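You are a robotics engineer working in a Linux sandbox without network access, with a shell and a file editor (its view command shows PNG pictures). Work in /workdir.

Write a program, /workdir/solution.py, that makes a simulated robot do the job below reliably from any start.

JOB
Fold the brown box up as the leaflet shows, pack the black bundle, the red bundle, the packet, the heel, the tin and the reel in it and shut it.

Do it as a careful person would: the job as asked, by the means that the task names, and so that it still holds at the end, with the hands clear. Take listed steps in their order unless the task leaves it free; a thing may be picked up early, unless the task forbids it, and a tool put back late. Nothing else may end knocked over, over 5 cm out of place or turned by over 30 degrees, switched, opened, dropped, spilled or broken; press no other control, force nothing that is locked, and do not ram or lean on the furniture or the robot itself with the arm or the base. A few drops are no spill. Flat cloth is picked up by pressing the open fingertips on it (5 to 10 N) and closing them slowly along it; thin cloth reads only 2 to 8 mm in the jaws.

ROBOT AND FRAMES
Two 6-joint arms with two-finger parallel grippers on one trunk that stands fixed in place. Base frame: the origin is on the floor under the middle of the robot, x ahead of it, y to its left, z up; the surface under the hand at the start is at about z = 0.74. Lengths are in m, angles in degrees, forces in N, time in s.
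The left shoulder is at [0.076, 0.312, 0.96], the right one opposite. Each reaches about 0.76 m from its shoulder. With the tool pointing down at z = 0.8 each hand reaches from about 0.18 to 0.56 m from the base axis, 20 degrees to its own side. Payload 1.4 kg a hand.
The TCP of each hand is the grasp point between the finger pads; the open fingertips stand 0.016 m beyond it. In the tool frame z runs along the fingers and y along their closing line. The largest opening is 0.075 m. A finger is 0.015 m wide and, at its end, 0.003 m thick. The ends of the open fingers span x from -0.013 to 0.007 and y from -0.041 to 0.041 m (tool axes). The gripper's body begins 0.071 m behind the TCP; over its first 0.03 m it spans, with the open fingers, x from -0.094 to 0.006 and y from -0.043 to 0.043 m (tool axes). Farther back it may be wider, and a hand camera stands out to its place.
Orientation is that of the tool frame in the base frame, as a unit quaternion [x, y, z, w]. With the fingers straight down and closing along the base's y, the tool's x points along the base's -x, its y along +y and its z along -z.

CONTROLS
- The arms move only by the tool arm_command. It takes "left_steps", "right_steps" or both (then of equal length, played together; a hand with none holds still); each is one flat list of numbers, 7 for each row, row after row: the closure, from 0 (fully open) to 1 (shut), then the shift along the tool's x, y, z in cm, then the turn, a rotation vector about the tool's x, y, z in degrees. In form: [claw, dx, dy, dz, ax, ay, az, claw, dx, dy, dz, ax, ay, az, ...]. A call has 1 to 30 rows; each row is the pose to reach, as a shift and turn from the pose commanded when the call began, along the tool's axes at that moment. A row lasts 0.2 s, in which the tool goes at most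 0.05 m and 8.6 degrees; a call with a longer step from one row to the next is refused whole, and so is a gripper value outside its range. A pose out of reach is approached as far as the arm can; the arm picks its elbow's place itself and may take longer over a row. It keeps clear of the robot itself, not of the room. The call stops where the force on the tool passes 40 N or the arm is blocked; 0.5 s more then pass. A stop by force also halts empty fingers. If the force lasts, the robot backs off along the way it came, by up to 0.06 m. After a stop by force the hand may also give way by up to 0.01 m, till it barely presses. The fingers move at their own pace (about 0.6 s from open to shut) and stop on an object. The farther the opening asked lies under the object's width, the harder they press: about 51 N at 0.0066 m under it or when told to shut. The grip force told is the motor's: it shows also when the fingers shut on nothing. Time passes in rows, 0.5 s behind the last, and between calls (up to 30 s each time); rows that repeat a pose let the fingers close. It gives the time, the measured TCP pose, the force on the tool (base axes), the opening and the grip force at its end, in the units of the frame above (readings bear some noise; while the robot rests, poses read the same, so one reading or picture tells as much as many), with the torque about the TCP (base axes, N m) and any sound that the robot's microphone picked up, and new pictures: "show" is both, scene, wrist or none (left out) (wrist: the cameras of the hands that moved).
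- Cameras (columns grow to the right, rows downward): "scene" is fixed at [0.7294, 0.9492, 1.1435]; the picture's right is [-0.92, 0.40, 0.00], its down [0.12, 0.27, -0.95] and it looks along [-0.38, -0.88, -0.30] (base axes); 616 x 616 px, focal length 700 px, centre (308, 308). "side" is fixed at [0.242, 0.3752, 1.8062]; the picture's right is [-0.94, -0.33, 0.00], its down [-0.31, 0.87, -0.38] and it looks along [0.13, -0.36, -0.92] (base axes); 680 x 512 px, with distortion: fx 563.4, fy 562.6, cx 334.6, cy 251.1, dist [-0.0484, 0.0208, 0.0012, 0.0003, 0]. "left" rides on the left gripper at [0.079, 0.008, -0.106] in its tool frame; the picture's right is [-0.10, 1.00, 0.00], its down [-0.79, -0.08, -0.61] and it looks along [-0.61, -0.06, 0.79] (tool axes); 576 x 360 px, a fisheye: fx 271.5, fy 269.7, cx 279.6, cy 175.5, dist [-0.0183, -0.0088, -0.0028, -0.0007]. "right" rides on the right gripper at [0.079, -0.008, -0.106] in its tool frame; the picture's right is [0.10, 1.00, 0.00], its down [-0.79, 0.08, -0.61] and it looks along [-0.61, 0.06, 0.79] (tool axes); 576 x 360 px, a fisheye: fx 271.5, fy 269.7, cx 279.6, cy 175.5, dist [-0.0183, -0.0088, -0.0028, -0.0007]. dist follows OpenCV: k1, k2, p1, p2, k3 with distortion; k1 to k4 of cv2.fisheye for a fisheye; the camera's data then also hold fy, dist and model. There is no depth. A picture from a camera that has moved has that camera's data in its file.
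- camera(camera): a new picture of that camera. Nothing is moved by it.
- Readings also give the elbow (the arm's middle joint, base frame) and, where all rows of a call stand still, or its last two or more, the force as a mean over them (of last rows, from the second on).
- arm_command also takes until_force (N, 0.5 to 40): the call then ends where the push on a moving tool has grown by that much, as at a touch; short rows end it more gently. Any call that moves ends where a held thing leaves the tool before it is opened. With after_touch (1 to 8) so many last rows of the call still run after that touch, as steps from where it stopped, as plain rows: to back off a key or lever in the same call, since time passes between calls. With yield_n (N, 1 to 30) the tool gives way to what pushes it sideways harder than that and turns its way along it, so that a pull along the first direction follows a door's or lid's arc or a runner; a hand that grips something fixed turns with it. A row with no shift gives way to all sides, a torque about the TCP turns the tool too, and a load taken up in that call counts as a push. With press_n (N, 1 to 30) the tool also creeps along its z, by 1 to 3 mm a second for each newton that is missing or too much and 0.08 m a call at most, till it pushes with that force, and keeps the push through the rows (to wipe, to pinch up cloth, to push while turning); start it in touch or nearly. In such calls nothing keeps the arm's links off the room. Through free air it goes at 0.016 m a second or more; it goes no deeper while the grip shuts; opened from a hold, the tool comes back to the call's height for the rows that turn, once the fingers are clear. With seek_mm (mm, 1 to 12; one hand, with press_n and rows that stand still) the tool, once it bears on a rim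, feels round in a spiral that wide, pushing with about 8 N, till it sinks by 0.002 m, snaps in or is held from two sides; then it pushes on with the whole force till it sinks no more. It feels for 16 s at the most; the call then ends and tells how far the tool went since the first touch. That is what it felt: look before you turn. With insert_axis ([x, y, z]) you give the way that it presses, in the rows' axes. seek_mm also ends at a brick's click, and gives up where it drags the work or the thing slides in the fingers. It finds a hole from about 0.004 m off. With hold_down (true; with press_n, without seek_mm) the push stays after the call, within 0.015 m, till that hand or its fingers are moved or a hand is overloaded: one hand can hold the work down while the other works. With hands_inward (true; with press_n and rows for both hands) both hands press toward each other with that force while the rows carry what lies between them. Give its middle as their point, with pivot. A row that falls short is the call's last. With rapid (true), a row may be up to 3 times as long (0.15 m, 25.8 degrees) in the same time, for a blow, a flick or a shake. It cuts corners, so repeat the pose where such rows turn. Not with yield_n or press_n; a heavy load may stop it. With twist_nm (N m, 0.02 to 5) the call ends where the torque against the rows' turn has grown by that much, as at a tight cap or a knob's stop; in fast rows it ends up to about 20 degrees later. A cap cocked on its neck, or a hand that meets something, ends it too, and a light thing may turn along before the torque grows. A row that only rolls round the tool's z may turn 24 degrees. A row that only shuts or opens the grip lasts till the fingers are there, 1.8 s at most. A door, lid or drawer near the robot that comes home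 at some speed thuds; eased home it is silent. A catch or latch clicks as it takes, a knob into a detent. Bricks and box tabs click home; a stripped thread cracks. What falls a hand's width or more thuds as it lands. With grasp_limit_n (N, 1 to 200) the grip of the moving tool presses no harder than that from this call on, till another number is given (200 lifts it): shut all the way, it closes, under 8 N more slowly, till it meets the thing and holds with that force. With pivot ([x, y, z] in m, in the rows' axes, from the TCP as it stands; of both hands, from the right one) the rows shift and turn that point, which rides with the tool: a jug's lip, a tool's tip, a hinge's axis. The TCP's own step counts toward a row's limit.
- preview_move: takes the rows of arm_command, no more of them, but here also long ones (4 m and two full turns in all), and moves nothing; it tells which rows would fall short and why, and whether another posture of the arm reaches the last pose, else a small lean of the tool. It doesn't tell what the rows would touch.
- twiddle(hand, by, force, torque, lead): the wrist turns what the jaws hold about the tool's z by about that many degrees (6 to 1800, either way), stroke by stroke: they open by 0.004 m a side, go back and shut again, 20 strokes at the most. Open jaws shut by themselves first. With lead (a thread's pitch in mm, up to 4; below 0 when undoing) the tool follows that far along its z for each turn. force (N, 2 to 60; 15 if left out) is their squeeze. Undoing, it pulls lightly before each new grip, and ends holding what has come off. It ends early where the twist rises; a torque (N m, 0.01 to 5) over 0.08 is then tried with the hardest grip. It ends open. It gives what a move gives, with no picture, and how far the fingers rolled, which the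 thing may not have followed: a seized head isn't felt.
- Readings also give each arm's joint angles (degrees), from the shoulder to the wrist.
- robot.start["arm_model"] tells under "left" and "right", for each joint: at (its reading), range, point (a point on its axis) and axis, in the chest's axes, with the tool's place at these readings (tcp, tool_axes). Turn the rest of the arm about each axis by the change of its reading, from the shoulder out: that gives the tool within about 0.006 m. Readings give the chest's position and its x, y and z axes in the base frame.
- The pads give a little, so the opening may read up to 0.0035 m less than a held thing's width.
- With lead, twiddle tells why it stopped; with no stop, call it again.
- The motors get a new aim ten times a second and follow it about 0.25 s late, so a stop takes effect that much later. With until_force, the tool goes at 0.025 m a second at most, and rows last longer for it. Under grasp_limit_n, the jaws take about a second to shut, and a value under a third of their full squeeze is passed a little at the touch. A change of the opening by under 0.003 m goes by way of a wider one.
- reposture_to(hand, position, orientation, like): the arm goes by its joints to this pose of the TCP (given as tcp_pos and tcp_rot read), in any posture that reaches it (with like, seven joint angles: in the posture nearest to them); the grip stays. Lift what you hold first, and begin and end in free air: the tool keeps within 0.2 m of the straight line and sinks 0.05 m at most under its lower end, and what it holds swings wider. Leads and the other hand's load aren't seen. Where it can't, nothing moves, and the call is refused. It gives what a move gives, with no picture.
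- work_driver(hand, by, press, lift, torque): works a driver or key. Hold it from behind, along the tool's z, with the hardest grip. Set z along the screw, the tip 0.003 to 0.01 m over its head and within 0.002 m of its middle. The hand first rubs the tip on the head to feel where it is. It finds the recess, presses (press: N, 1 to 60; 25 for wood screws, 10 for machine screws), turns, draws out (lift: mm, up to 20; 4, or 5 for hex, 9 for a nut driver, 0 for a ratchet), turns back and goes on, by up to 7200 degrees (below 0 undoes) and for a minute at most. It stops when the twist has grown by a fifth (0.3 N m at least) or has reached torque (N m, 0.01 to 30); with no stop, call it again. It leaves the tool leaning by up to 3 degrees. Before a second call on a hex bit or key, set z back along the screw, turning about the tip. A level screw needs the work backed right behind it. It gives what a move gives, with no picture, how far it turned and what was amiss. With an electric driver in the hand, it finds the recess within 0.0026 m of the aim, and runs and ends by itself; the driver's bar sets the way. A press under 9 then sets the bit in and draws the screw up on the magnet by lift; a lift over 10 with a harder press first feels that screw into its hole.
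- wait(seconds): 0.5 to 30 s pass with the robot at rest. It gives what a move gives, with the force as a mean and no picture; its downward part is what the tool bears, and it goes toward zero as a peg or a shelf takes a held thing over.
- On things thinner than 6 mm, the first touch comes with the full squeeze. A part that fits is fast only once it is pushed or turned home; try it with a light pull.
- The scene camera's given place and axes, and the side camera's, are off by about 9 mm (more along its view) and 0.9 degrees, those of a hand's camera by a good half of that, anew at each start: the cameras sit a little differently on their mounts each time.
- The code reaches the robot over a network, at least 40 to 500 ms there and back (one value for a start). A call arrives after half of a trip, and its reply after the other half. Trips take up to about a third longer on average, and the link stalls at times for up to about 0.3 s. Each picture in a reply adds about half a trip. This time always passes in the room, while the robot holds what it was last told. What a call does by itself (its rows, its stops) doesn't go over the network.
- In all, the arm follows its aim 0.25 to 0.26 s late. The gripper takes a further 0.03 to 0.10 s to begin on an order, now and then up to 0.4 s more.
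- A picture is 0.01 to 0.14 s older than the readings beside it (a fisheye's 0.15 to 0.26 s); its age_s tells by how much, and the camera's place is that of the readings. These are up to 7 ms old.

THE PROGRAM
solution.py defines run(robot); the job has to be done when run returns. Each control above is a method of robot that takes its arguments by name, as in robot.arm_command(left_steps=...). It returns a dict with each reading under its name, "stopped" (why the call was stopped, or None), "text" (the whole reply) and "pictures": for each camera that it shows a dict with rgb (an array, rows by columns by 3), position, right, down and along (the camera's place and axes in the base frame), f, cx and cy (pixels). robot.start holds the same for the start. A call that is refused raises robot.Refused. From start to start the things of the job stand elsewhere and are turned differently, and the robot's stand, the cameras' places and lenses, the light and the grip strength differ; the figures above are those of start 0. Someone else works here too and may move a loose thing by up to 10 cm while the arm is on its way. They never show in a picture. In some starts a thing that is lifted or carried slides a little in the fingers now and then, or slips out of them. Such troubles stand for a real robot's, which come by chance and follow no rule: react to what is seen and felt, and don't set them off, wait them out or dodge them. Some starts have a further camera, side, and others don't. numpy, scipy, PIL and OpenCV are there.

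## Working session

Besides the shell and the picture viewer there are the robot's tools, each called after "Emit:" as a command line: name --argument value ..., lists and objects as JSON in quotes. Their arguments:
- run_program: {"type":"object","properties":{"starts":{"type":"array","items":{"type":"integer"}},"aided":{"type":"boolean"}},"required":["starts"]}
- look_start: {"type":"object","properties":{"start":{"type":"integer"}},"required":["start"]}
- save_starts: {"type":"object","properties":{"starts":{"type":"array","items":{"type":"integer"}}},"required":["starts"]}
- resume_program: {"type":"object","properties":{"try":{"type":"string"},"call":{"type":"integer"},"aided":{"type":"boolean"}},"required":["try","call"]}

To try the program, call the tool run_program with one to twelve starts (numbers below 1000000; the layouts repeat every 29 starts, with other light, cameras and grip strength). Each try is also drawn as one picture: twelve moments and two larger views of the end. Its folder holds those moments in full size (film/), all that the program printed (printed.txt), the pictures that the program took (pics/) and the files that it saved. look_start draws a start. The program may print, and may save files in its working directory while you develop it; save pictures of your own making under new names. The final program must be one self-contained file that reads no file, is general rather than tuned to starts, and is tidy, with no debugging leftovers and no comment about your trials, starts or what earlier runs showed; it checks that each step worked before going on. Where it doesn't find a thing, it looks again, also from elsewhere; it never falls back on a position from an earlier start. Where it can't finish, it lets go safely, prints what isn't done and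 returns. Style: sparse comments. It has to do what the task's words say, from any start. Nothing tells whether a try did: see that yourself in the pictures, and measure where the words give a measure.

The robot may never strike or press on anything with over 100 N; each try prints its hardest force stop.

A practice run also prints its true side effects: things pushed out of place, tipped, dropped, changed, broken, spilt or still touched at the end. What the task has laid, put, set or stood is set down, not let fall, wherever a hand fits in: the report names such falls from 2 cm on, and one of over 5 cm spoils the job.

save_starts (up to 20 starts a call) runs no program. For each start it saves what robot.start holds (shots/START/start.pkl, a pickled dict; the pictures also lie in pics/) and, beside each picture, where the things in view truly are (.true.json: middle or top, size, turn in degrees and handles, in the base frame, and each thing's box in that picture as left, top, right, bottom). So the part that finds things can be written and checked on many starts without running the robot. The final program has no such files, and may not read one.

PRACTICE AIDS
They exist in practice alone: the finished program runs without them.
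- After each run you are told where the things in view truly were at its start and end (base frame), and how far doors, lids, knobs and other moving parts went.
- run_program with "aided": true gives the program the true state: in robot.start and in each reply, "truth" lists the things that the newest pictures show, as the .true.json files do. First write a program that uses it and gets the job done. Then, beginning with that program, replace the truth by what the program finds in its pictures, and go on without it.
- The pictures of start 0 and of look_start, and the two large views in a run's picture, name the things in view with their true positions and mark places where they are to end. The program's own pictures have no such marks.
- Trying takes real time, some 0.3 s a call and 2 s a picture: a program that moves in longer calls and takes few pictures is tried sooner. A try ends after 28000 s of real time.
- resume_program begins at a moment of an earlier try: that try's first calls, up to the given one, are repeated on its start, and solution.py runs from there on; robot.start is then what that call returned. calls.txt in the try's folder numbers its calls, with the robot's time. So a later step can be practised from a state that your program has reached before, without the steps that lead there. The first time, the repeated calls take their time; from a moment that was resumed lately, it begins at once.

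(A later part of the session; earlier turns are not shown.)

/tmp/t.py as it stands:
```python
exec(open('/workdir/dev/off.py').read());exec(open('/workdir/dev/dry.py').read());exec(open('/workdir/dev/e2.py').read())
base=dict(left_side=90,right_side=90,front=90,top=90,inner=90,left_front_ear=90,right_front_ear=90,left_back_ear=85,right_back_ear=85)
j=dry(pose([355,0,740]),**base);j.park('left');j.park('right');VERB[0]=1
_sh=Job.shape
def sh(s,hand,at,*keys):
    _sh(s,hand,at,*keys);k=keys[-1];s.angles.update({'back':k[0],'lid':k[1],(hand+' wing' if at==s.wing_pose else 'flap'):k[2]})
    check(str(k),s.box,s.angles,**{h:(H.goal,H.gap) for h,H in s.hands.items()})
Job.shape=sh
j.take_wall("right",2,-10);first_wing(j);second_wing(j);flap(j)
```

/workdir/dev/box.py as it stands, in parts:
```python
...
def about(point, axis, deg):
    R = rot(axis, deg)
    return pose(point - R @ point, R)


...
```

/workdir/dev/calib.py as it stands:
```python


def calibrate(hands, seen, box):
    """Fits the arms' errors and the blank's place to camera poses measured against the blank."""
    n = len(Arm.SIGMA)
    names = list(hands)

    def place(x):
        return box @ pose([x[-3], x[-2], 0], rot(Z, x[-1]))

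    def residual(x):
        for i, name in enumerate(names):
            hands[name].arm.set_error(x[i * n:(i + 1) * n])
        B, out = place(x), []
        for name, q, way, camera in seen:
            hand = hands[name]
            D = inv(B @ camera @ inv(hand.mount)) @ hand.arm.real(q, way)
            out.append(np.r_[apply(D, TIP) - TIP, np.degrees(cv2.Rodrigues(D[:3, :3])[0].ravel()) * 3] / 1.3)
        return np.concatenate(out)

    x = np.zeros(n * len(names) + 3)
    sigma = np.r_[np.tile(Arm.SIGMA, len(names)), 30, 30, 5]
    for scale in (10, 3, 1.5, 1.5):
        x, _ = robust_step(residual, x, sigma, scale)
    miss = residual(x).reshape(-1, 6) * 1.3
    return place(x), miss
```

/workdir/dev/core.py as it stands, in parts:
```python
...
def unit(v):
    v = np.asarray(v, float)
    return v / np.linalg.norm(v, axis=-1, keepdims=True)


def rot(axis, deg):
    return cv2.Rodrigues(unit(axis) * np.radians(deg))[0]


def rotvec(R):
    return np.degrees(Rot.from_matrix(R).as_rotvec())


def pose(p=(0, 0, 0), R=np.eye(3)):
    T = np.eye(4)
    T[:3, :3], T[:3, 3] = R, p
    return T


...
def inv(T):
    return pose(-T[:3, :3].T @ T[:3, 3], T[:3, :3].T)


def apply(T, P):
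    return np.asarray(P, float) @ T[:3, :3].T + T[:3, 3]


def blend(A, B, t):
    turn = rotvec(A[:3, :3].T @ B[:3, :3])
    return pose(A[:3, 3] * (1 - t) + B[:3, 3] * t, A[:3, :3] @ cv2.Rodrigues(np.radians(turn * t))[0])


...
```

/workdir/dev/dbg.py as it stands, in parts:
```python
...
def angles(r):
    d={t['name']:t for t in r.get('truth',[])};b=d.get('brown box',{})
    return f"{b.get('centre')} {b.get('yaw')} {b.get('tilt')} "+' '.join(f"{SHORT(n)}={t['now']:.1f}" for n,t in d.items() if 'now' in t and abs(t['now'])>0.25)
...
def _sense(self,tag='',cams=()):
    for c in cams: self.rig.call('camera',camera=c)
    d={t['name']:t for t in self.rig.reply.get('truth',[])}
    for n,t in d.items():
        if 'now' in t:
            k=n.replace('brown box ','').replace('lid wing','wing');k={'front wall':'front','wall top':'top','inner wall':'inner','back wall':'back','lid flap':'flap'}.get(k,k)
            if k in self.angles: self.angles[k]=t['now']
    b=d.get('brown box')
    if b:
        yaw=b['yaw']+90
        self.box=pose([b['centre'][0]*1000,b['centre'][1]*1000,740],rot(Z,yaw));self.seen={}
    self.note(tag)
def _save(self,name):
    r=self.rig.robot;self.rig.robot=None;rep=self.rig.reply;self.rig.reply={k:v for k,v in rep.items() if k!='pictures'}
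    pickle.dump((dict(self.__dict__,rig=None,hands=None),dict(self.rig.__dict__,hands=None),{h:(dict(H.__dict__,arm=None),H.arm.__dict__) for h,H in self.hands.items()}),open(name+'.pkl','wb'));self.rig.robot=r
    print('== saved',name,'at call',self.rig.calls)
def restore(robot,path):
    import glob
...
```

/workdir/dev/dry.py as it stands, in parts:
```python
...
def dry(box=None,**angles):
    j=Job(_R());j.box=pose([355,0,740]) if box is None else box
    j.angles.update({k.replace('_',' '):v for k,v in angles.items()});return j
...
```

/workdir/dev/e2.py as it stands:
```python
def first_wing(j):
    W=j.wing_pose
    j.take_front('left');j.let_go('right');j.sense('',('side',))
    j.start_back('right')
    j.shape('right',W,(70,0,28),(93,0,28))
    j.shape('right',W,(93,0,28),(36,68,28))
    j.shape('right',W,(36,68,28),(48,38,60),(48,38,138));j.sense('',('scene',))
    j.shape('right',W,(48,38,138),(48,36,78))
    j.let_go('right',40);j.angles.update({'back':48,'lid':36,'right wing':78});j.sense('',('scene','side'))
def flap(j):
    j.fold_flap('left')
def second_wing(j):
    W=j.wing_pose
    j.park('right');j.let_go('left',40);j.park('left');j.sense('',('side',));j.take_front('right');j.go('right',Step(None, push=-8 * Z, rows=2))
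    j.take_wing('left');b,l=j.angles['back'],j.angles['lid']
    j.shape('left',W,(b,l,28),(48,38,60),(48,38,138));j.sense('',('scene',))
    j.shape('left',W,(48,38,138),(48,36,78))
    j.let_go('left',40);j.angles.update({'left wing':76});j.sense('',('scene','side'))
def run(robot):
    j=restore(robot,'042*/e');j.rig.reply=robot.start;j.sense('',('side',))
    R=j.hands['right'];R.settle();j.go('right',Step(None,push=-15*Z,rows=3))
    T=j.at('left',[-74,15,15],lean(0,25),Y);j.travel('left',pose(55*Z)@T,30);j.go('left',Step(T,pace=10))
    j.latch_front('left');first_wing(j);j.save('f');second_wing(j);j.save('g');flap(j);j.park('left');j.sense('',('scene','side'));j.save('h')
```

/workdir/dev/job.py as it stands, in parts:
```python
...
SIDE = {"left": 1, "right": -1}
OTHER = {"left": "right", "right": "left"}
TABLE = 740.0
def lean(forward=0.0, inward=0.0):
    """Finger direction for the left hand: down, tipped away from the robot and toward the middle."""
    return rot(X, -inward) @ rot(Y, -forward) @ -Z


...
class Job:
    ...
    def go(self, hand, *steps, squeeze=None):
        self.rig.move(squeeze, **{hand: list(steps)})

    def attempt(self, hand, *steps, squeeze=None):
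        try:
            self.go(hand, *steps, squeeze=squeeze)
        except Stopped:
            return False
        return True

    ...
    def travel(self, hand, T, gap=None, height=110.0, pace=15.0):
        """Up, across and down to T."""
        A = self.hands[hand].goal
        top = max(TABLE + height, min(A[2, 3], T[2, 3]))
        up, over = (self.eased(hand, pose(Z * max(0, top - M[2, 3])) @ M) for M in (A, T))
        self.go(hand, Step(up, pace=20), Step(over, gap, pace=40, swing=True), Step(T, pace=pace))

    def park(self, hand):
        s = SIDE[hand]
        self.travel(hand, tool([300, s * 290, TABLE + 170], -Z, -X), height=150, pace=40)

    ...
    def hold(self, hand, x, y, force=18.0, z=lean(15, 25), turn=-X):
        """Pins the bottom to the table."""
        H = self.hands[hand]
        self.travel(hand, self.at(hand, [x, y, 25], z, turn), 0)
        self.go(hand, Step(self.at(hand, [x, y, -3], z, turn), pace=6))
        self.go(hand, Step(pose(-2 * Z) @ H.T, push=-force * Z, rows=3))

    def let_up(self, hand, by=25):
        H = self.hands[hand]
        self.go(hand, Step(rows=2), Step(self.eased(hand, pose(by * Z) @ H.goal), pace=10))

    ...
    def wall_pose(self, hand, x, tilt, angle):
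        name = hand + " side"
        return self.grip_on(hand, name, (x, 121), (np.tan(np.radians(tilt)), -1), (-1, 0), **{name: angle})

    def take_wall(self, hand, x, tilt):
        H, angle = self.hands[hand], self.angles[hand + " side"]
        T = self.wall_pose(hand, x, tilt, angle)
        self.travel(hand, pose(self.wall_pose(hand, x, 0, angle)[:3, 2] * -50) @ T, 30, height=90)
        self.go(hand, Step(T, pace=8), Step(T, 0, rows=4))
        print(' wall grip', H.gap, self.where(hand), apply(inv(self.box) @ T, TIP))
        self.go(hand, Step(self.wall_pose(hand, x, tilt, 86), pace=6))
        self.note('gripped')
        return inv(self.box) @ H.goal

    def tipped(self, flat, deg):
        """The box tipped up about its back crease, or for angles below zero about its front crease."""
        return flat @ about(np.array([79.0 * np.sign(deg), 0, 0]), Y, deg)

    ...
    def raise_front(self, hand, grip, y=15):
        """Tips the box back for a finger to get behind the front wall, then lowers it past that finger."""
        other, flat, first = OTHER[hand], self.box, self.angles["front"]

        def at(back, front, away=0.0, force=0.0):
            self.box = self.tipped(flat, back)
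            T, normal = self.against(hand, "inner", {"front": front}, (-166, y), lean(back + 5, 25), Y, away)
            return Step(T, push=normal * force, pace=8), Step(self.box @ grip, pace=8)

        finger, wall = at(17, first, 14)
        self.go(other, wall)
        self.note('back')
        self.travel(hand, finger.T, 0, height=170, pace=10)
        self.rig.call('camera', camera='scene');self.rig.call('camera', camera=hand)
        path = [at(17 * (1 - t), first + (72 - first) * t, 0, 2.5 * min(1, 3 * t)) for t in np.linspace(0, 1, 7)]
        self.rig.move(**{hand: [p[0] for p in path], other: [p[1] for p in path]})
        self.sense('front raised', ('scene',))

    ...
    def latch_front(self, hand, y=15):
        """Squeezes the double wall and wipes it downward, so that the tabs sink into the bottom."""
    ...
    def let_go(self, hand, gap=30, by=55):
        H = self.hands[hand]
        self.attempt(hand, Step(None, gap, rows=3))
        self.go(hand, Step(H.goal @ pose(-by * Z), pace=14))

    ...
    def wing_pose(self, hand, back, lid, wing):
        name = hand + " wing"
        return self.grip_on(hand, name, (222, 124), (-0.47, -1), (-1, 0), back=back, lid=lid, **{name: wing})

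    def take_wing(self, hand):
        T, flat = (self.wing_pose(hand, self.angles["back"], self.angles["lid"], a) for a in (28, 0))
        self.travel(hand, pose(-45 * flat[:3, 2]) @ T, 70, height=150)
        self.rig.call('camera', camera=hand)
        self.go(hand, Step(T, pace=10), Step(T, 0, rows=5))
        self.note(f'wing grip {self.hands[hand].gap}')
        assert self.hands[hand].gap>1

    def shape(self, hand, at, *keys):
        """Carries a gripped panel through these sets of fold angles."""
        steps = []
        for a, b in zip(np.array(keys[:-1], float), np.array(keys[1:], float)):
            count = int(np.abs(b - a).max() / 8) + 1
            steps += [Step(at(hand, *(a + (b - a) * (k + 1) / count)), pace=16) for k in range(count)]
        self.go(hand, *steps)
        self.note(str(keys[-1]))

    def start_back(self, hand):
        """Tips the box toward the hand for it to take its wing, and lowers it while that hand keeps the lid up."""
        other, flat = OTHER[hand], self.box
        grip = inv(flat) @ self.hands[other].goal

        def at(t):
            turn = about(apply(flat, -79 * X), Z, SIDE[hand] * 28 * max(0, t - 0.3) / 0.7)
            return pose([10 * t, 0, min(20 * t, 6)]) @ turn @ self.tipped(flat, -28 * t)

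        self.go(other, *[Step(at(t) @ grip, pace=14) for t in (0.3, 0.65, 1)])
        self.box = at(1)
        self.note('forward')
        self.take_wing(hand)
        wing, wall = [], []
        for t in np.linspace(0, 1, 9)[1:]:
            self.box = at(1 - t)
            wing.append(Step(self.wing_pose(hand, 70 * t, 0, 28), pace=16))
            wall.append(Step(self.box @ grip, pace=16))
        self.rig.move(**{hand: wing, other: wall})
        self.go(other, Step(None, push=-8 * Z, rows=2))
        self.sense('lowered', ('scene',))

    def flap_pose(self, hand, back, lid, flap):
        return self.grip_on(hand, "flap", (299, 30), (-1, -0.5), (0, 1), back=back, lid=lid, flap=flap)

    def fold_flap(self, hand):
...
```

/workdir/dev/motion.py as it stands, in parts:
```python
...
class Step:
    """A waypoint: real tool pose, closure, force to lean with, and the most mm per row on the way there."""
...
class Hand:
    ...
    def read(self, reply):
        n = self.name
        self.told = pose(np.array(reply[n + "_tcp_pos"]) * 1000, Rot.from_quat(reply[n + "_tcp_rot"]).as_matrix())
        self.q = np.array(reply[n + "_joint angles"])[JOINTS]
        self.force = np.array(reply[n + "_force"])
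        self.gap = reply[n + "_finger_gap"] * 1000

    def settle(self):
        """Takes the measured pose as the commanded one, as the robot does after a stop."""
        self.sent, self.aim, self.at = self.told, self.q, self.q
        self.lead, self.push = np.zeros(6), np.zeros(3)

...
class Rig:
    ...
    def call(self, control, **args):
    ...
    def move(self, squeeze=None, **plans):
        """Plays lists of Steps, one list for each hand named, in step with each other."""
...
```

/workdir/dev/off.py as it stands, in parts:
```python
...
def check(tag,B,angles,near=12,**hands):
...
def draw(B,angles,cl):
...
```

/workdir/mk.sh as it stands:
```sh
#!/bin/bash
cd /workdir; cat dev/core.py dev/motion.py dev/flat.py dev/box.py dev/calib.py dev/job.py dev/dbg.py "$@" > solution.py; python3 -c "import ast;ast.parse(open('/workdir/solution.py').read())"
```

View /tmp/a.png

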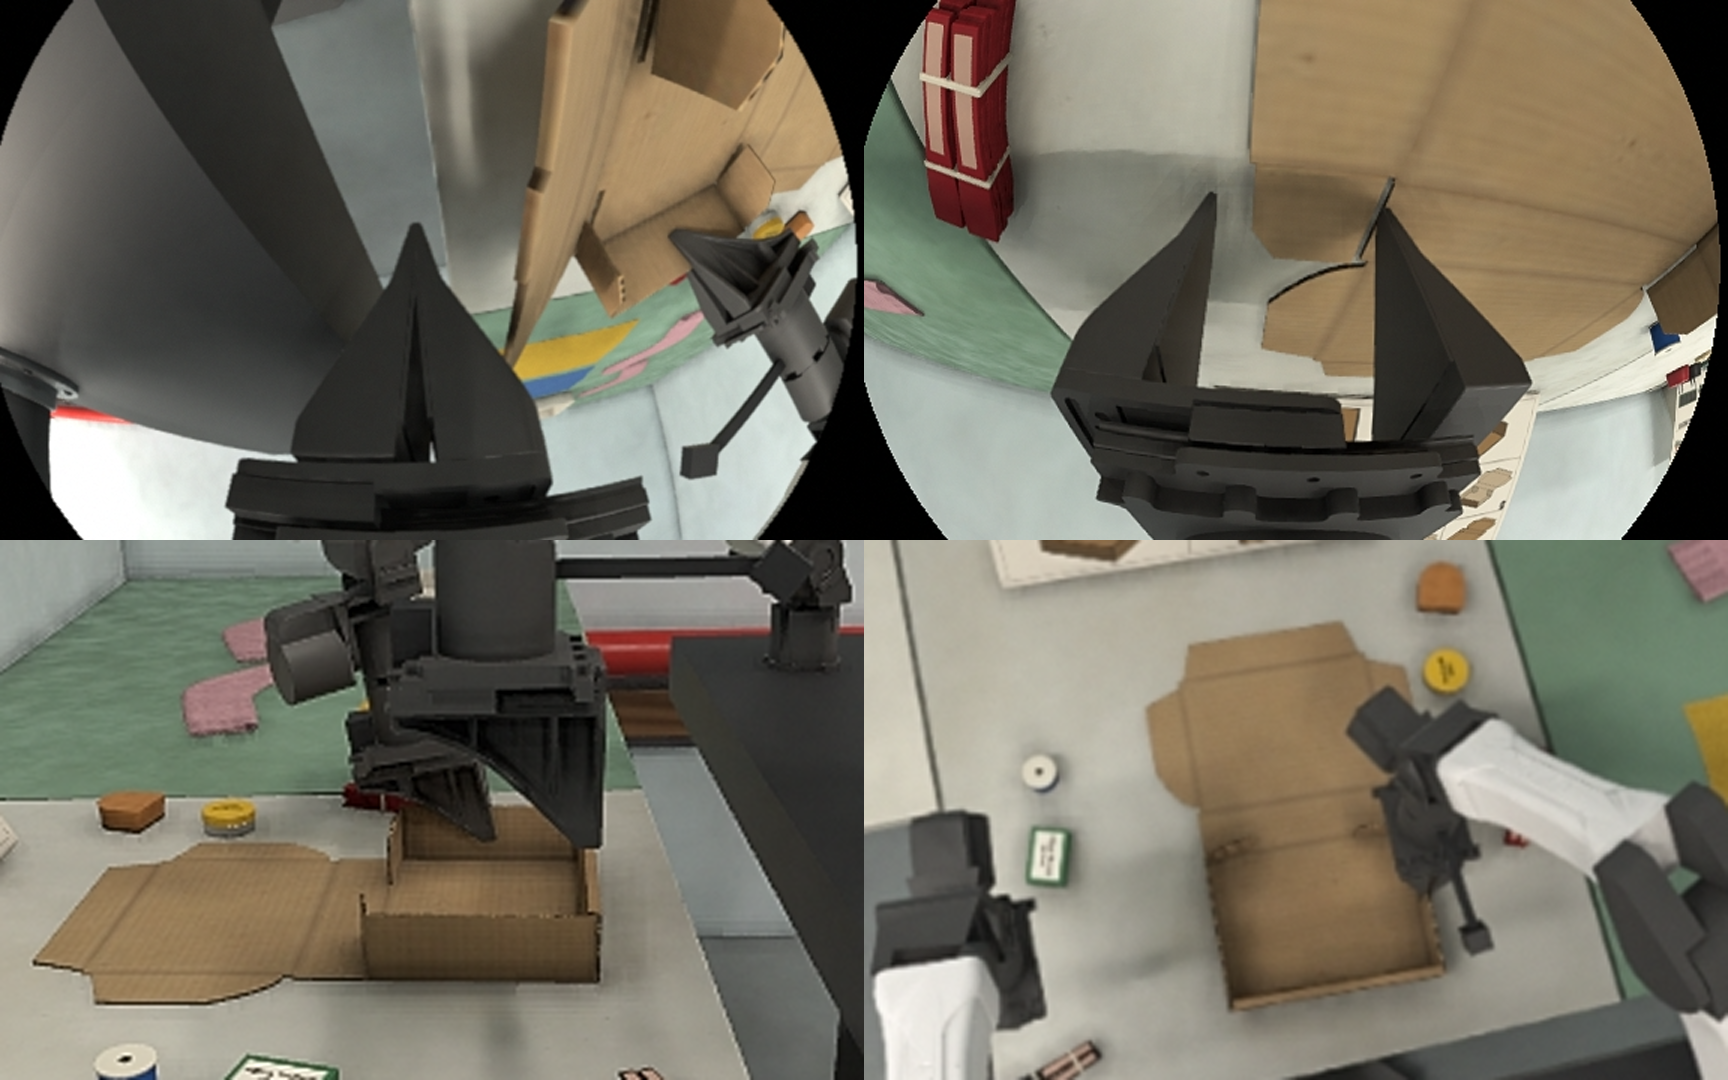

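```bash
cd /workdir && python3 - <<'E'
import re
s=open('dev/dbg.py').read()
s=s.replace("""        self.box=pose([b['centre'][0]*1000,b['centre'][1]*1000,740],rot(Z,yaw));self.seen={}
""","""        self.box=pose([b['centre'][0]*1000,b['centre'][1]*1000,740],rot(Z,yaw));self.seen={}
        if b['tilt']>3:
            a=[np.array(d[n]['axis'])*s for n,s in (('brown box back wall',-1),('brown box front wall',1)) if n in d]
            R=rot(Z,yaw)@rot(Y,-b['tilt'])
            if a: R=Rot.align_vectors([unit(np.mean(a,0)),R@X],[Y,X])[0].as_matrix()
            self.box=pose(np.array(b['centre'])*1000,R)@pose(-1.5*Z)
""")
s+='''
SHOTS=[]
_picture=Rig.picture
def snap(j,*cams):
    for c in cams:
        r=j.rig.call('camera',camera=c)
        H=j.hands.get(c)
        SHOTS.append(dict(cam=c,pic=r['pictures'][c],truth=r.get('truth'),C=None if H is None else H.T@H.mount,hands={h:(H.T,H.gap) for h,H in j.hands.items()},call=j.rig.calls))
    pickle.dump(SHOTS,open('shots.pkl','wb'))
'''
s=s.replace("    for c in cams: self.rig.call('camera',camera=c)\n    d={t['name']:t for t in self.rig.reply.get('truth',[])}","    snap(self,*cams)\n    d={t['name']:t for t in self.rig.reply.get('truth',[])}")
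open('dev/dbg.py','w').write(s)
s=open('dev/job.py').read()
s=s.replace("""        self.travel(hand, pose(-45 * flat[:3, 2]) @ T, 70, height=150)
        self.rig.call('camera', camera=hand)
""","""        self.travel(hand, pose(-45 * flat[:3, 2]) @ T, 70, height=150)
        self.sense('before wing', ('scene', hand))
        T = self.wing_pose(hand, self.angles["back"], self.angles["lid"], 28)
""")
s=s.replace("""        grip = inv(flat) @ self.hands[other].goal

        def at(t):
            turn""","""        grip = inv(flat) @ self.hands[other].T

        def at(t):
            turn""")
s=s.replace("""        self.box = at(1)
        self.note('forward')
        self.take_wing(hand)
""","""        self.box = self.hands[other].T @ inv(grip)
        print(' by hand', self.box[:3, 3], rotvec(self.box[:3, :3]), 'planned', at(1)[:3, 3], rotvec(at(1)[:3, :3]))
        self.take_wing(hand)
        print(' true', self.box[:3, 3], rotvec(self.box[:3, :3]), 'by hand', (self.hands[other].T @ inv(grip))[:3, 3])
        off = self.box @ inv(at(1))
""")
s=s.replace("""            self.box = at(1 - t)
            wing.append(Step(self.wing_pose(hand, 70 * t, 0, 28), pace=16))
            wall.append(Step(self.box @ grip, pace=16))""","""            self.box = blend(off @ at(1 - t), at(1 - t), t)
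            wing.append(Step(self.wing_pose(hand, 70 * t, 0, 28), pace=16))
            wall.append(Step(at(1 - t) @ grip, pace=16))""")
s=s.replace("""        self.rig.call('camera', camera=hand)
        self.go(hand, Step(T, pace=10), Step(T, 0, rows=5))
        self.note(f'flap grip""","""        self.sense('before flap', ('scene', hand))
        back, lid = self.angles["back"], self.angles["lid"]
        T = self.flap_pose(hand, back, lid, 30)
        self.go(hand, Step(T, pace=10), Step(T, 0, rows=5))
        self.note(f'flap grip""")
open('dev/job.py','w').write(s)
E
./mk.sh dev/e2.py
```

```text
(no output)
```

Emit:
resume_program --try "runs/042_start10" --call 142 --aided true

```text
start 10: the program crashed; ended at 332 s after 29 calls; force stops 0; side effects: fb box front is still touched; fb box inner is still touched; fb box right dust is still touched; picture: runs/052_start10/film.png
truly, at the start (base frame, m): brown box middle [0.392, 0.04, 0.741], turned -90.0 degrees; black bundle middle [0.257, 0.29, 0.75], turned 21.0 degrees; brown box inside top [0.393, 0.04, 0.743], turned -90.0 degrees; red bundle middle [0.434, -0.251, 0.75], turned -116.0 degrees; packet middle [0.478, 0.25, 0.751], turned 163.0 degrees; heel middle [0.68, -0.226, 0.751], turned 73.0 degrees; tin middle [0.585, -0.205, 0.75], turned -2.0 degrees; reel middle [0.565, 0.24, 0.755], turned 147.0 degrees; yellow duster middle [0.373, -0.577, 0.74]; pink sock middle [0.64, -0.682, 0.743]; brown box left front ear middle [0.287, 0.172, 0.741], turned to -0.0 degrees (shut 90.0, open 0.0); brown box left side middle [0.392, 0.171, 0.741], turned to 0.0 degrees (shut 90.0, open 0.0)
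truly, at the end (base frame, m): brown box middle [0.352, -0.028, 0.753], turned -99.0 degrees; black bundle middle [0.257, 0.29, 0.75], turned 21.0 degrees; brown box inside top [0.353, -0.028, 0.754], turned -99.0 degrees; red bundle middle [0.434, -0.251, 0.75], turned -116.0 degrees; packet middle [0.478, 0.25, 0.751], turned 163.0 degrees; heel middle [0.68, -0.226, 0.751], turned 73.0 degrees; tin middle [0.585, -0.205, 0.75], turned -2.0 degrees; reel middle [0.565, 0.24, 0.755], turned 147.0 degrees; brown box right lid wing middle [0.412, -0.146, 0.871], turned to 28.3 degrees (shut 90.0, open 0.0); brown box left side middle [0.369, 0.08, 0.766], turned to 88.7 degrees (shut 90.0, open 0.0); brown box inner wall middle [0.28, -0.013, 0.779], turned to 101.6 degrees (shut 90.0, open 0.0); brown box wall top middle [0.277, -0.011, 0.802], turned to 78.8 degrees (shut 90.0, open 0.0); brown box front wall middle [0.274, -0.013, 0.777], turned to 89.7 degrees (shut 90.0, open 0.0); brown box right back ear middle [0.415, -0.114, 0.785], turned to 87.9 degrees (shut 90.0, open 0.0); brown box right side middle [0.335, -0.129, 0.788], turned to 91.2 degrees (shut 90.0, open 0.0); brown box lid middle [0.44, -0.031, 0.859], turned to 61.8 degrees (shut 90.0, open 0.0)
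truly, parts that move: brown box left front ear turns from 90 (shut) to 0 (open) degrees: -0 at the start, -0 to -0 on the way, -0 at the end; brown box left side turns from 90 (shut) to 0 (open) degrees: 0 at the start, 0 to 88.8 on the way, 88.7 at the end; brown box right side turns from 90 (shut) to 0 (open) degrees: 91.2 at the start, 91.2 to 91.2 on the way, 91.2 at the end; brown box right back ear turns from 90 (shut) to 0 (open) degrees: 87 at the start, 86.9 to 88.4 on the way, 87.9 at the end; brown box inner wall turns from 90 (shut) to 0 (open) degrees: 107.3 at the start, 98.3 to 110.7 on the way, 101.6 at the end; brown box wall top turns from 90 (shut) to 0 (open) degrees: 70 at the start, 69.4 to 81.8 on the way, 78.8 at the end; brown box front wall turns from 90 (shut) to 0 (open) degrees: 89.7 at the start, 89.5 to 90.5 on the way, 89.7 at the end; brown box back wall turns from 90 (shut) to 0 (open) degrees: 0.3 at the start, -0.4 to 0.4 on the way, -0.4 at the end
Rbear=87.0 Lside=88.8 innerwall=98.7 fwall=89.9 walltop=81.8 bwall=0.4 Lbear=78.6
#159  [0.361, -0.013, 0.742] -95.0 0 Rside=91.2 Lside=88.8 innerwall=98.7 fwall=89.6 walltop=81.8 Rbear=87.0 Lbear=78.6 bwall=0.3
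   OFF 160 left 11 mm 7.0 deg [ 27.4  22.8 140.4  -8.4  48.1 -91. ] [ 1.4 -1.1  2.4]
   OFF 161 left 12 mm 6.0 deg [ 27.2  23.1 140.   -7.9  47.7 -92.4] [ 2.1 -1.7  1.4]
 by hand [370.  -36.1 777.3] [ -6.  -24.8 -28.2] planned [350.8 -44.1 783.1] [ -8.1 -27.2 -32.3]
#165 before wing [0.36, -0.04, 0.778] -123.0 27 Rlwing=-1.5 Lside=88.8 innerwall=100.2 fwall=89.6 walltop=80.2 Lbear=78.6 lid=-2.1
#166 wing grip 2.1 [0.359, -0.04, 0.779] -123.0 27 Rlwing=27.0 Lside=88.8 innerwall=100.2 fwall=89.6 walltop=80.2 lid=-1.6 Lbear=78.6
 true [360.6 -40.4 776.7] [ -7.2 -26.4 -32.2] by hand [356.6 -43.  782.2]
#169 lowered [0.353, -0.024, 0.752] -99.0 5 Rlwing=26.7 Lside=88.7 innerwall=100.1 fwall=90.5 walltop=80.3 Rbear=86.9 lid=47.3
#170 (93, 0, 28) [0.343, -0.035, 0.76] -104.0 8 Rlwing=26.6 Lside=88.7 innerwall=101.5 walltop=78.9 fwall=90.5 Rbear=88.4 Rside=91.2 lid=39.8
#171 (36, 68, 28) [0.352, -0.028, 0.753] -99.0 6 Rlwing=28.3 Lside=88.7 innerwall=101.6 walltop=78.8 fwall=89.7 Rbear=87.9 Rside=91.2 lid=61.8
Traceback (most recent call last):
  File "solution.py", line 1069, in run
    j.latch_front('left');first_wing(j);j.save('f');second_wing(j);j.save('g');flap(j);j.park('left');j.sense('',('scene','side'));j.save('h')
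                          ~~~~~~~~~~^^^
  File "solution.py", line 1053, in first_wing
    j.shape('right',W,(36,68,28),(48,38,60),(48,38,138));j.sense('',('scene',))
    ~~~~~~~^^^^^^^^^^^^^^^^^^^^^^^^^^^^^^^^^^^^^^^^^^^^^
  File "solution.py", line 911, in shape
    self.go(hand, *steps)
    ~~~~~~~^^^^^^^^^^^^^^
  File "solution.py", line 599, in go
    self.rig.move(squeeze, **{hand: list(steps)})
    ~~~~~~~~~~~~~^^^^^^^^^^^^^^^^^^^^^^^^^^^^^^^^
  File "solution.py", line 373, in move
    tracks[n] += self.hands[n].rows(plan[i])
                 ~~~~~~~~~~~~~~~~~~^^^^^^^^^
  File "solution.py", line 330, in rows
    raise Failed(f"the {self.name} arm cannot reach {B[:3, 3].round()} {q.round()} {room}")
<run_path>.Failed: the right arm cannot reach [ 426. -103.  905.] [ 46.  45.  74.  89. 154. 118.] -1.2027305610894246
```

```bash
cd /workdir
python3 - <<'E'
s=open('dev/dbg.py').read()
s=s.replace("""    self.note(tag)
def _save""","""    if 'brown box lid' in d and 'brown box back wall' not in d:
        v=apply(inv(self.box),np.array(d['brown box lid']['pivot'])*1000)-[79,0,1.5];self.angles['back']=np.degrees(np.arctan2(v[2],v[0]));tag+=' back~%.0f'%self.angles['back']
    self.note(tag)
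def _save""")
open('dev/dbg.py','w').write(s)
s=open('dev/job.py').read()
a=s.index('    def shape(self');b=s.index('    def flap_pose')
s=s[:a]+'''    def shape(self, hand, at, *keys, push=0.0):
        """Carries a gripped panel through these sets of fold angles, leaning on the back wall with `push`."""
        steps = []
        for a, b in zip(np.array(keys[:-1], float), np.array(keys[1:], float)):
            count = int(np.abs(b - a).max() / 8) + 1
            for key in np.linspace(a, b, count + 1)[1:]:
                steps.append(Step(at(hand, *key), push=self.box[:3, :3] @ rot(Y, -key[0]) @ Z * push, pace=16))
        self.go(hand, *steps)
        self.note(str(keys[-1]))

    def start_back(self, hand):
        """Tips the box toward the hand for it to take its wing, and lowers it while that hand keeps the lid up."""
        other, flat = OTHER[hand], self.box
        self.go(other, Step(pose(2 * Z) @ self.hands[other].T, rows=3))
        grip = inv(flat) @ pose(-2 * Z) @ self.hands[other].goal
        home = pose([335, 0, TABLE])

        def at(t, start):
            B = blend(start, home, t)
            turn = about(apply(B, -79 * X), Z, SIDE[hand] * 28 * max(0, t - 0.3) / 0.7)
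            return pose([10 * t, 0, min(20 * t, 6)]) @ turn @ self.tipped(B, -28 * t)

        self.go(other, *[Step(at(t, flat) @ grip, pace=14) for t in (0.3, 0.65, 1)])
        self.box = at(1, home)
        self.take_wing(hand)
        print(' true', self.box[:3, 3], rotvec(self.box[:3, :3]), 'planned', at(1, home)[:3, 3], rotvec(at(1, home)[:3, :3]))
        off = self.box @ inv(at(1, home))
        wing, wall = [], []
        for t in np.linspace(0, 1, 7)[1:]:
            self.box = blend(off @ at(1 - t, home), at(1 - t, home), t)
            wing.append(Step(self.wing_pose(hand, 52 * t, -4 * t, 28), push=rot(Y, -52 * t) @ Z * 2 * t, pace=16))
            wall.append(Step(at(1 - t, home) @ grip, push=-6 * t * Z, pace=16))
        self.rig.move(**{hand: wing, other: wall})
        self.sense('lowered', ('scene',))

    def pin(self, hand):
        self.hold(hand, 0, 20, 18, lean(25, 30), rot(Z, -20) @ -X)

'''+s[b:]
open('dev/job.py','w').write(s)
open('dev/e2.py','w').write('''def first_wing(j):
    W=j.wing_pose
    j.start_back('left')
    j.let_go('right');j.sense('free',('scene','side'));j.pin('right');j.sense('pinned',('scene','side'))
    j.shape('left',W,(52,-4,28),(93,-6,28),push=3);j.sense('',('scene',))
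    j.shape('left',W,(93,-6,28),(36,68,28));j.sense('',('scene',))
    j.shape('left',W,(36,68,28),(48,38,60),(48,38,138));j.sense('',('scene',))
    j.shape('left',W,(48,38,138),(48,36,78))
    j.let_go('left',40);j.angles.update({'back':48,'lid':36,'left wing':78});j.sense('',('scene','side','left'))
def second_wing(j):
    W=j.wing_pose
    j.park('left');j.let_up('right',60);j.park('right');j.sense('',('side','scene'));j.pin('left')
    j.take_wing('right');b,l=j.angles['back'],j.angles['lid']
    j.shape('right',W,(b,l,28),(48,38,60),(48,38,138));j.sense('',('scene',))
    j.shape('right',W,(48,38,138),(48,36,78))
    j.let_go('right',40);j.angles.update({'right wing':76});j.sense('',('scene','side','right'))
def flap(j):
    j.fold_flap('right')
def run(robot):
    j=restore(robot,'042*/e');j.rig.reply=robot.start;j.sense('',('side',))
    R=j.hands['right'];R.settle();j.go('right',Step(None,push=-15*Z,rows=3))
    T=j.at('left',[-74,15,15],lean(0,25),Y);j.travel('left',pose(55*Z)@T,30);j.go('left',Step(T,pace=10))
    j.latch_front('left');j.sense('',('side','left'));first_wing(j);j.save('f');second_wing(j);j.save('g');flap(j);j.park('right');j.let_up('left',60);j.park('left');j.sense('',('scene','side','left','right'));j.save('h')
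''')
s=open('/tmp/t.py').read()
s=s.replace("def sh(s,hand,at,*keys):\n    _sh(s,hand,at,*keys)","def sh(s,hand,at,*keys,**kw):\n    _sh(s,hand,at,*keys,**kw)")
open('dev/t_lid.py','w').write(s)
E
python3 dev/t_lid.py
```

```text
   travel<park ['left'] lroom=8
 wall grip 2 [  2.  106.5  16. ] [   2.  -106.5   16. ]
 true [327.6  32.7 783.1] [  6.8 -27.4  27.4] planned [327.6  32.7 783.1] [  6.8 -27.4  27.4]
   travel<hold<pin<first_wing ['right'] rcam-PLATE=16
   hold<pin<first_wing ['right'] rcam-PLATE=16 rcam-table=29
   hold<pin<first_wing ['right'] rcam-PLATE=16 rcam-table=27
(93, -6, 28) | L room 35 tip-Lwing -1 finger-Lwing -1 | R room 39 tip-bottom -1 finger-table 10 finger-bottom 7 body-Rside 4 cam-PLATE 15 | apart 135
(36, 68, 28) | L room 24 tip-Lwing -1 finger-Lwing -1 | R room 39 tip-bottom -1 finger-table 10 finger-bottom 7 body-Rside 4 cam-PLATE 15 | apart 137
   shape<sh<first_wing ['left'] apart=1
(48, 38, 138) | L room 15 tip-Lwing -1 finger-Lwing -1 | R room 39 tip-bottom -1 finger-table 10 finger-bottom 7 body-Rside 4 cam-PLATE 15 | apart 0
   shape<sh<first_wing ['left'] apart=1
(48, 36, 78) | L room 35 tip-Lwing -1 finger-Lwing -1 | R room 39 tip-bottom -1 finger-table 10 finger-bottom 7 body-Rside 4 cam-PLATE 15 | apart 99
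   let_up<second_wing ['right'] rcam-PLATE=15 rcam-table=27
   travel<hold<pin<second_wing ['left'] lcam-PLATE=15
   hold<pin<second_wing ['left'] lcam-PLATE=15 lcam-table=30
   hold<pin<second_wing ['left'] lcam-PLATE=15 lcam-table=28
   shape<sh<second_wing ['right'] apart=1
(48, 38, 138) | L room 39 tip-bottom -1 finger-table 10 finger-bottom 7 body-Lside 4 cam-PLATE 15 | R room 15 tip-Rwing -1 finger-Rwing -1 | apart 1
   shape<sh<second_wing ['right'] apart=1
(48, 36, 78) | L room 39 tip-bottom -1 finger-table 10 finger-bottom 7 body-Lside 4 cam-PLATE 15 | R room 35 tip-Rwing -1 finger-Rwing -1 | apart 99
   shape<sh<fold_flap<flap ['right'] apart=20
(25, 12, 136) | L room 39 tip-bottom -1 finger-table 10 finger-bottom 7 body-Lside 4 cam-PLATE 15 | R room 11 tip-flap -1 finger-flap 0 | apart 41
   shape<sh<fold_flap<flap ['right'] apart=23
(36, 24, 78) | L room 39 tip-bottom -1 finger-table 10 finger-bottom 7 body-Lside 4 cam-PLATE 15 | R room 51 tip-flap -1 finger-flap 0 | apart 35
   let_go<fold_flap<flap ['right'] apart=33
```

```bash
cd /workdir && python3 - <<'E'
s=open('dev/job.py').read()
a=s.index('    def pin(self');b=s.index('    def flap_pose')
s=s[:a]+'''    def shift_grip(self, hand, x, tilt):
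        """Takes a new grip on the wall that is between the jaws."""
        T = self.wall_pose(hand, x, tilt, 90)
        self.attempt(hand, Step(None, 22, rows=3))
        self.go(hand, Step(T, pace=10), Step(T, 0, rows=4))
        self.note(f'shifted {self.hands[hand].gap}')

'''+s[b:]
s=s.replace("self.go(hand, Step(self.wall_pose(hand, x, tilt, 86), pace=6))","self.go(hand, Step(self.wall_pose(hand, x, tilt, max(angle, 86)), pace=6))")
s=s.replace("push=-6 * t * Z, pace=16))\n        self.rig.move(**{hand: wing, other: wall})","push=-6 * t * Z, pace=16))\n        self.rig.move(**{hand: wing, other: wall})\n        self.go(other, Step(None, push=-16 * Z, rows=2))")
open('dev/job.py','w').write(s)
s=open('dev/e2.py').read()
s=s.replace("    j.start_back('left')\n    j.let_go('right');j.sense('free',('scene','side'));j.pin('right');j.sense('pinned',('scene','side'))","    j.shift_grip('right',-20,18);j.sense('',('side',));j.start_back('left')")
s=s.replace("j.park('left');j.let_up('right',60);j.park('right');j.sense('',('side','scene'));j.pin('left')","j.park('left');j.let_go('right');j.park('right');j.sense('',('side','scene'));j.take_wall('left',-20,18);j.go('left',Step(None,push=-16*Z,rows=2))")
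s=s.replace("j.let_up('left',60)","j.let_go('left')")
open('dev/e2.py','w').write(s)
E
python3 dev/t_lid.py
```

```text
   travel<park ['left'] lroom=8
 wall grip 2 [  2.  106.5  16. ] [   2.  -106.5   16. ]
   shift_grip<first_wing ['right'] rcam-PLATE=30
   start_back<first_wing ['right'] rcam-PLATE=30
   start_back<first_wing ['right'] rcam-PLATE=8
 true [327.6  32.7 783.1] [  6.8 -27.4  27.4] planned [327.6  32.7 783.1] [  6.8 -27.4  27.4]
   start_back<first_wing ['left', 'right'] rcam-PLATE=0
   start_back<first_wing ['right'] rcam-PLATE=9
(93, -6, 28) | L room 35 tip-Lwing -1 finger-Lwing -1 | R room 46 tip-Rside -1 finger-Rside -1 cam-PLATE 10 | apart 154
(36, 68, 28) | L room 24 tip-Lwing -1 finger-Lwing -1 | R room 46 tip-Rside -1 finger-Rside -1 cam-PLATE 10 wrist-flap 5 | apart 152
   shape<sh<first_wing ['left'] apart=1
(48, 38, 138) | L room 15 tip-Lwing -1 finger-Lwing -1 | R room 46 tip-Rside -1 finger-Rside -1 cam-PLATE 10 | apart 1
   shape<sh<first_wing ['left'] apart=1
(48, 36, 78) | L room 35 tip-Lwing -1 finger-Lwing -1 | R room 46 tip-Rside -1 finger-Rside -1 cam-PLATE 10 | apart 97
   let_go<second_wing ['right'] rcam-PLATE=9
   let_go<second_wing ['right'] rcam-PLATE=29
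   travel<take_wall<second_wing ['left'] lcam-PLATE=32
   take_wall<second_wing ['left'] lcam-PLATE=11
 wall grip 2 [-20.  106.5  16. ] [-20.  106.5  16. ]
   take_wall<second_wing ['left'] lcam-PLATE=11
   second_wing ['left'] lcam-PLATE=11
   shape<sh<second_wing ['right'] apart=1
(48, 38, 138) | L room 46 tip-Lside -1 finger-Lside -1 cam-PLATE 10 | R room 15 tip-Rwing -1 finger-Rwing -1 | apart 1
   shape<sh<second_wing ['right'] apart=1
(48, 36, 78) | L room 46 tip-Lside -1 finger-Lside -1 cam-PLATE 10 | R room 35 tip-Rwing -1 finger-Rwing -1 | apart 97
   fold_flap<flap ['right'] apart=27
   shape<sh<fold_flap<flap ['right'] apart=14
(25, 12, 136) | L room 46 tip-Lside -1 finger-Lside -1 cam-PLATE 10 | R room 11 tip-flap -1 finger-flap 0 | apart 49
   shape<sh<fold_flap<flap ['right'] apart=19
(36, 24, 78) | L room 46 tip-Lside -1 finger-Lside -1 cam-PLATE 10 | R room 51 tip-flap -1 finger-flap 0 | apart 25
   let_go<fold_flap<flap ['right'] apart=24
   let_go<fold_flap<flap ['right'] apart=29
```

```bash
cd /workdir && cat > /tmp/v.py <<'E'
exec(open('/workdir/dev/off.py').read());exec(open('/workdir/dev/dry.py').read())
base=dict(left_side=90,right_side=90,front=90,top=90,inner=90,left_front_ear=90,right_front_ear=90,left_back_ear=85,right_back_ear=85)
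j=dry(pose([345,0,740]),**base)
rows=[]
for k in ((48,38,28),(48,38,138),(30,20,138)):
    j.angles.update({'back':k[0],'lid':k[1],'left wing':k[2]})
    cl=check(str(k),j.box,j.angles,left=(j.wing_pose('left',*k),2),right=(j.wall_pose('right',-20,18,90),2))
    rows.append(np.hstack(draw(j.box,j.angles,cl)))
cv2.imwrite('/tmp/a.png',np.vstack(rows))
E
python3 /tmp/v.py
```

```text
(48, 38, 28) | L room 41 tip-Lwing -1 finger-Lwing -1 | R room 48 tip-Rside -1 finger-Rside -1 cam-PLATE 20 | apart 160
(48, 38, 138) | L room 16 tip-Lwing -1 finger-Lwing -1 | R room 48 tip-Rside -1 finger-Rside -1 cam-PLATE 20 | apart 1
(30, 20, 138) | L room -99 q[ 35.  72.  27.  98. 131.  72.] tip-Lwing -1 finger-Lwing -1 | R room 48 tip-Rside -1 finger-Rside -1 cam-PLATE 20 | apart 22
```

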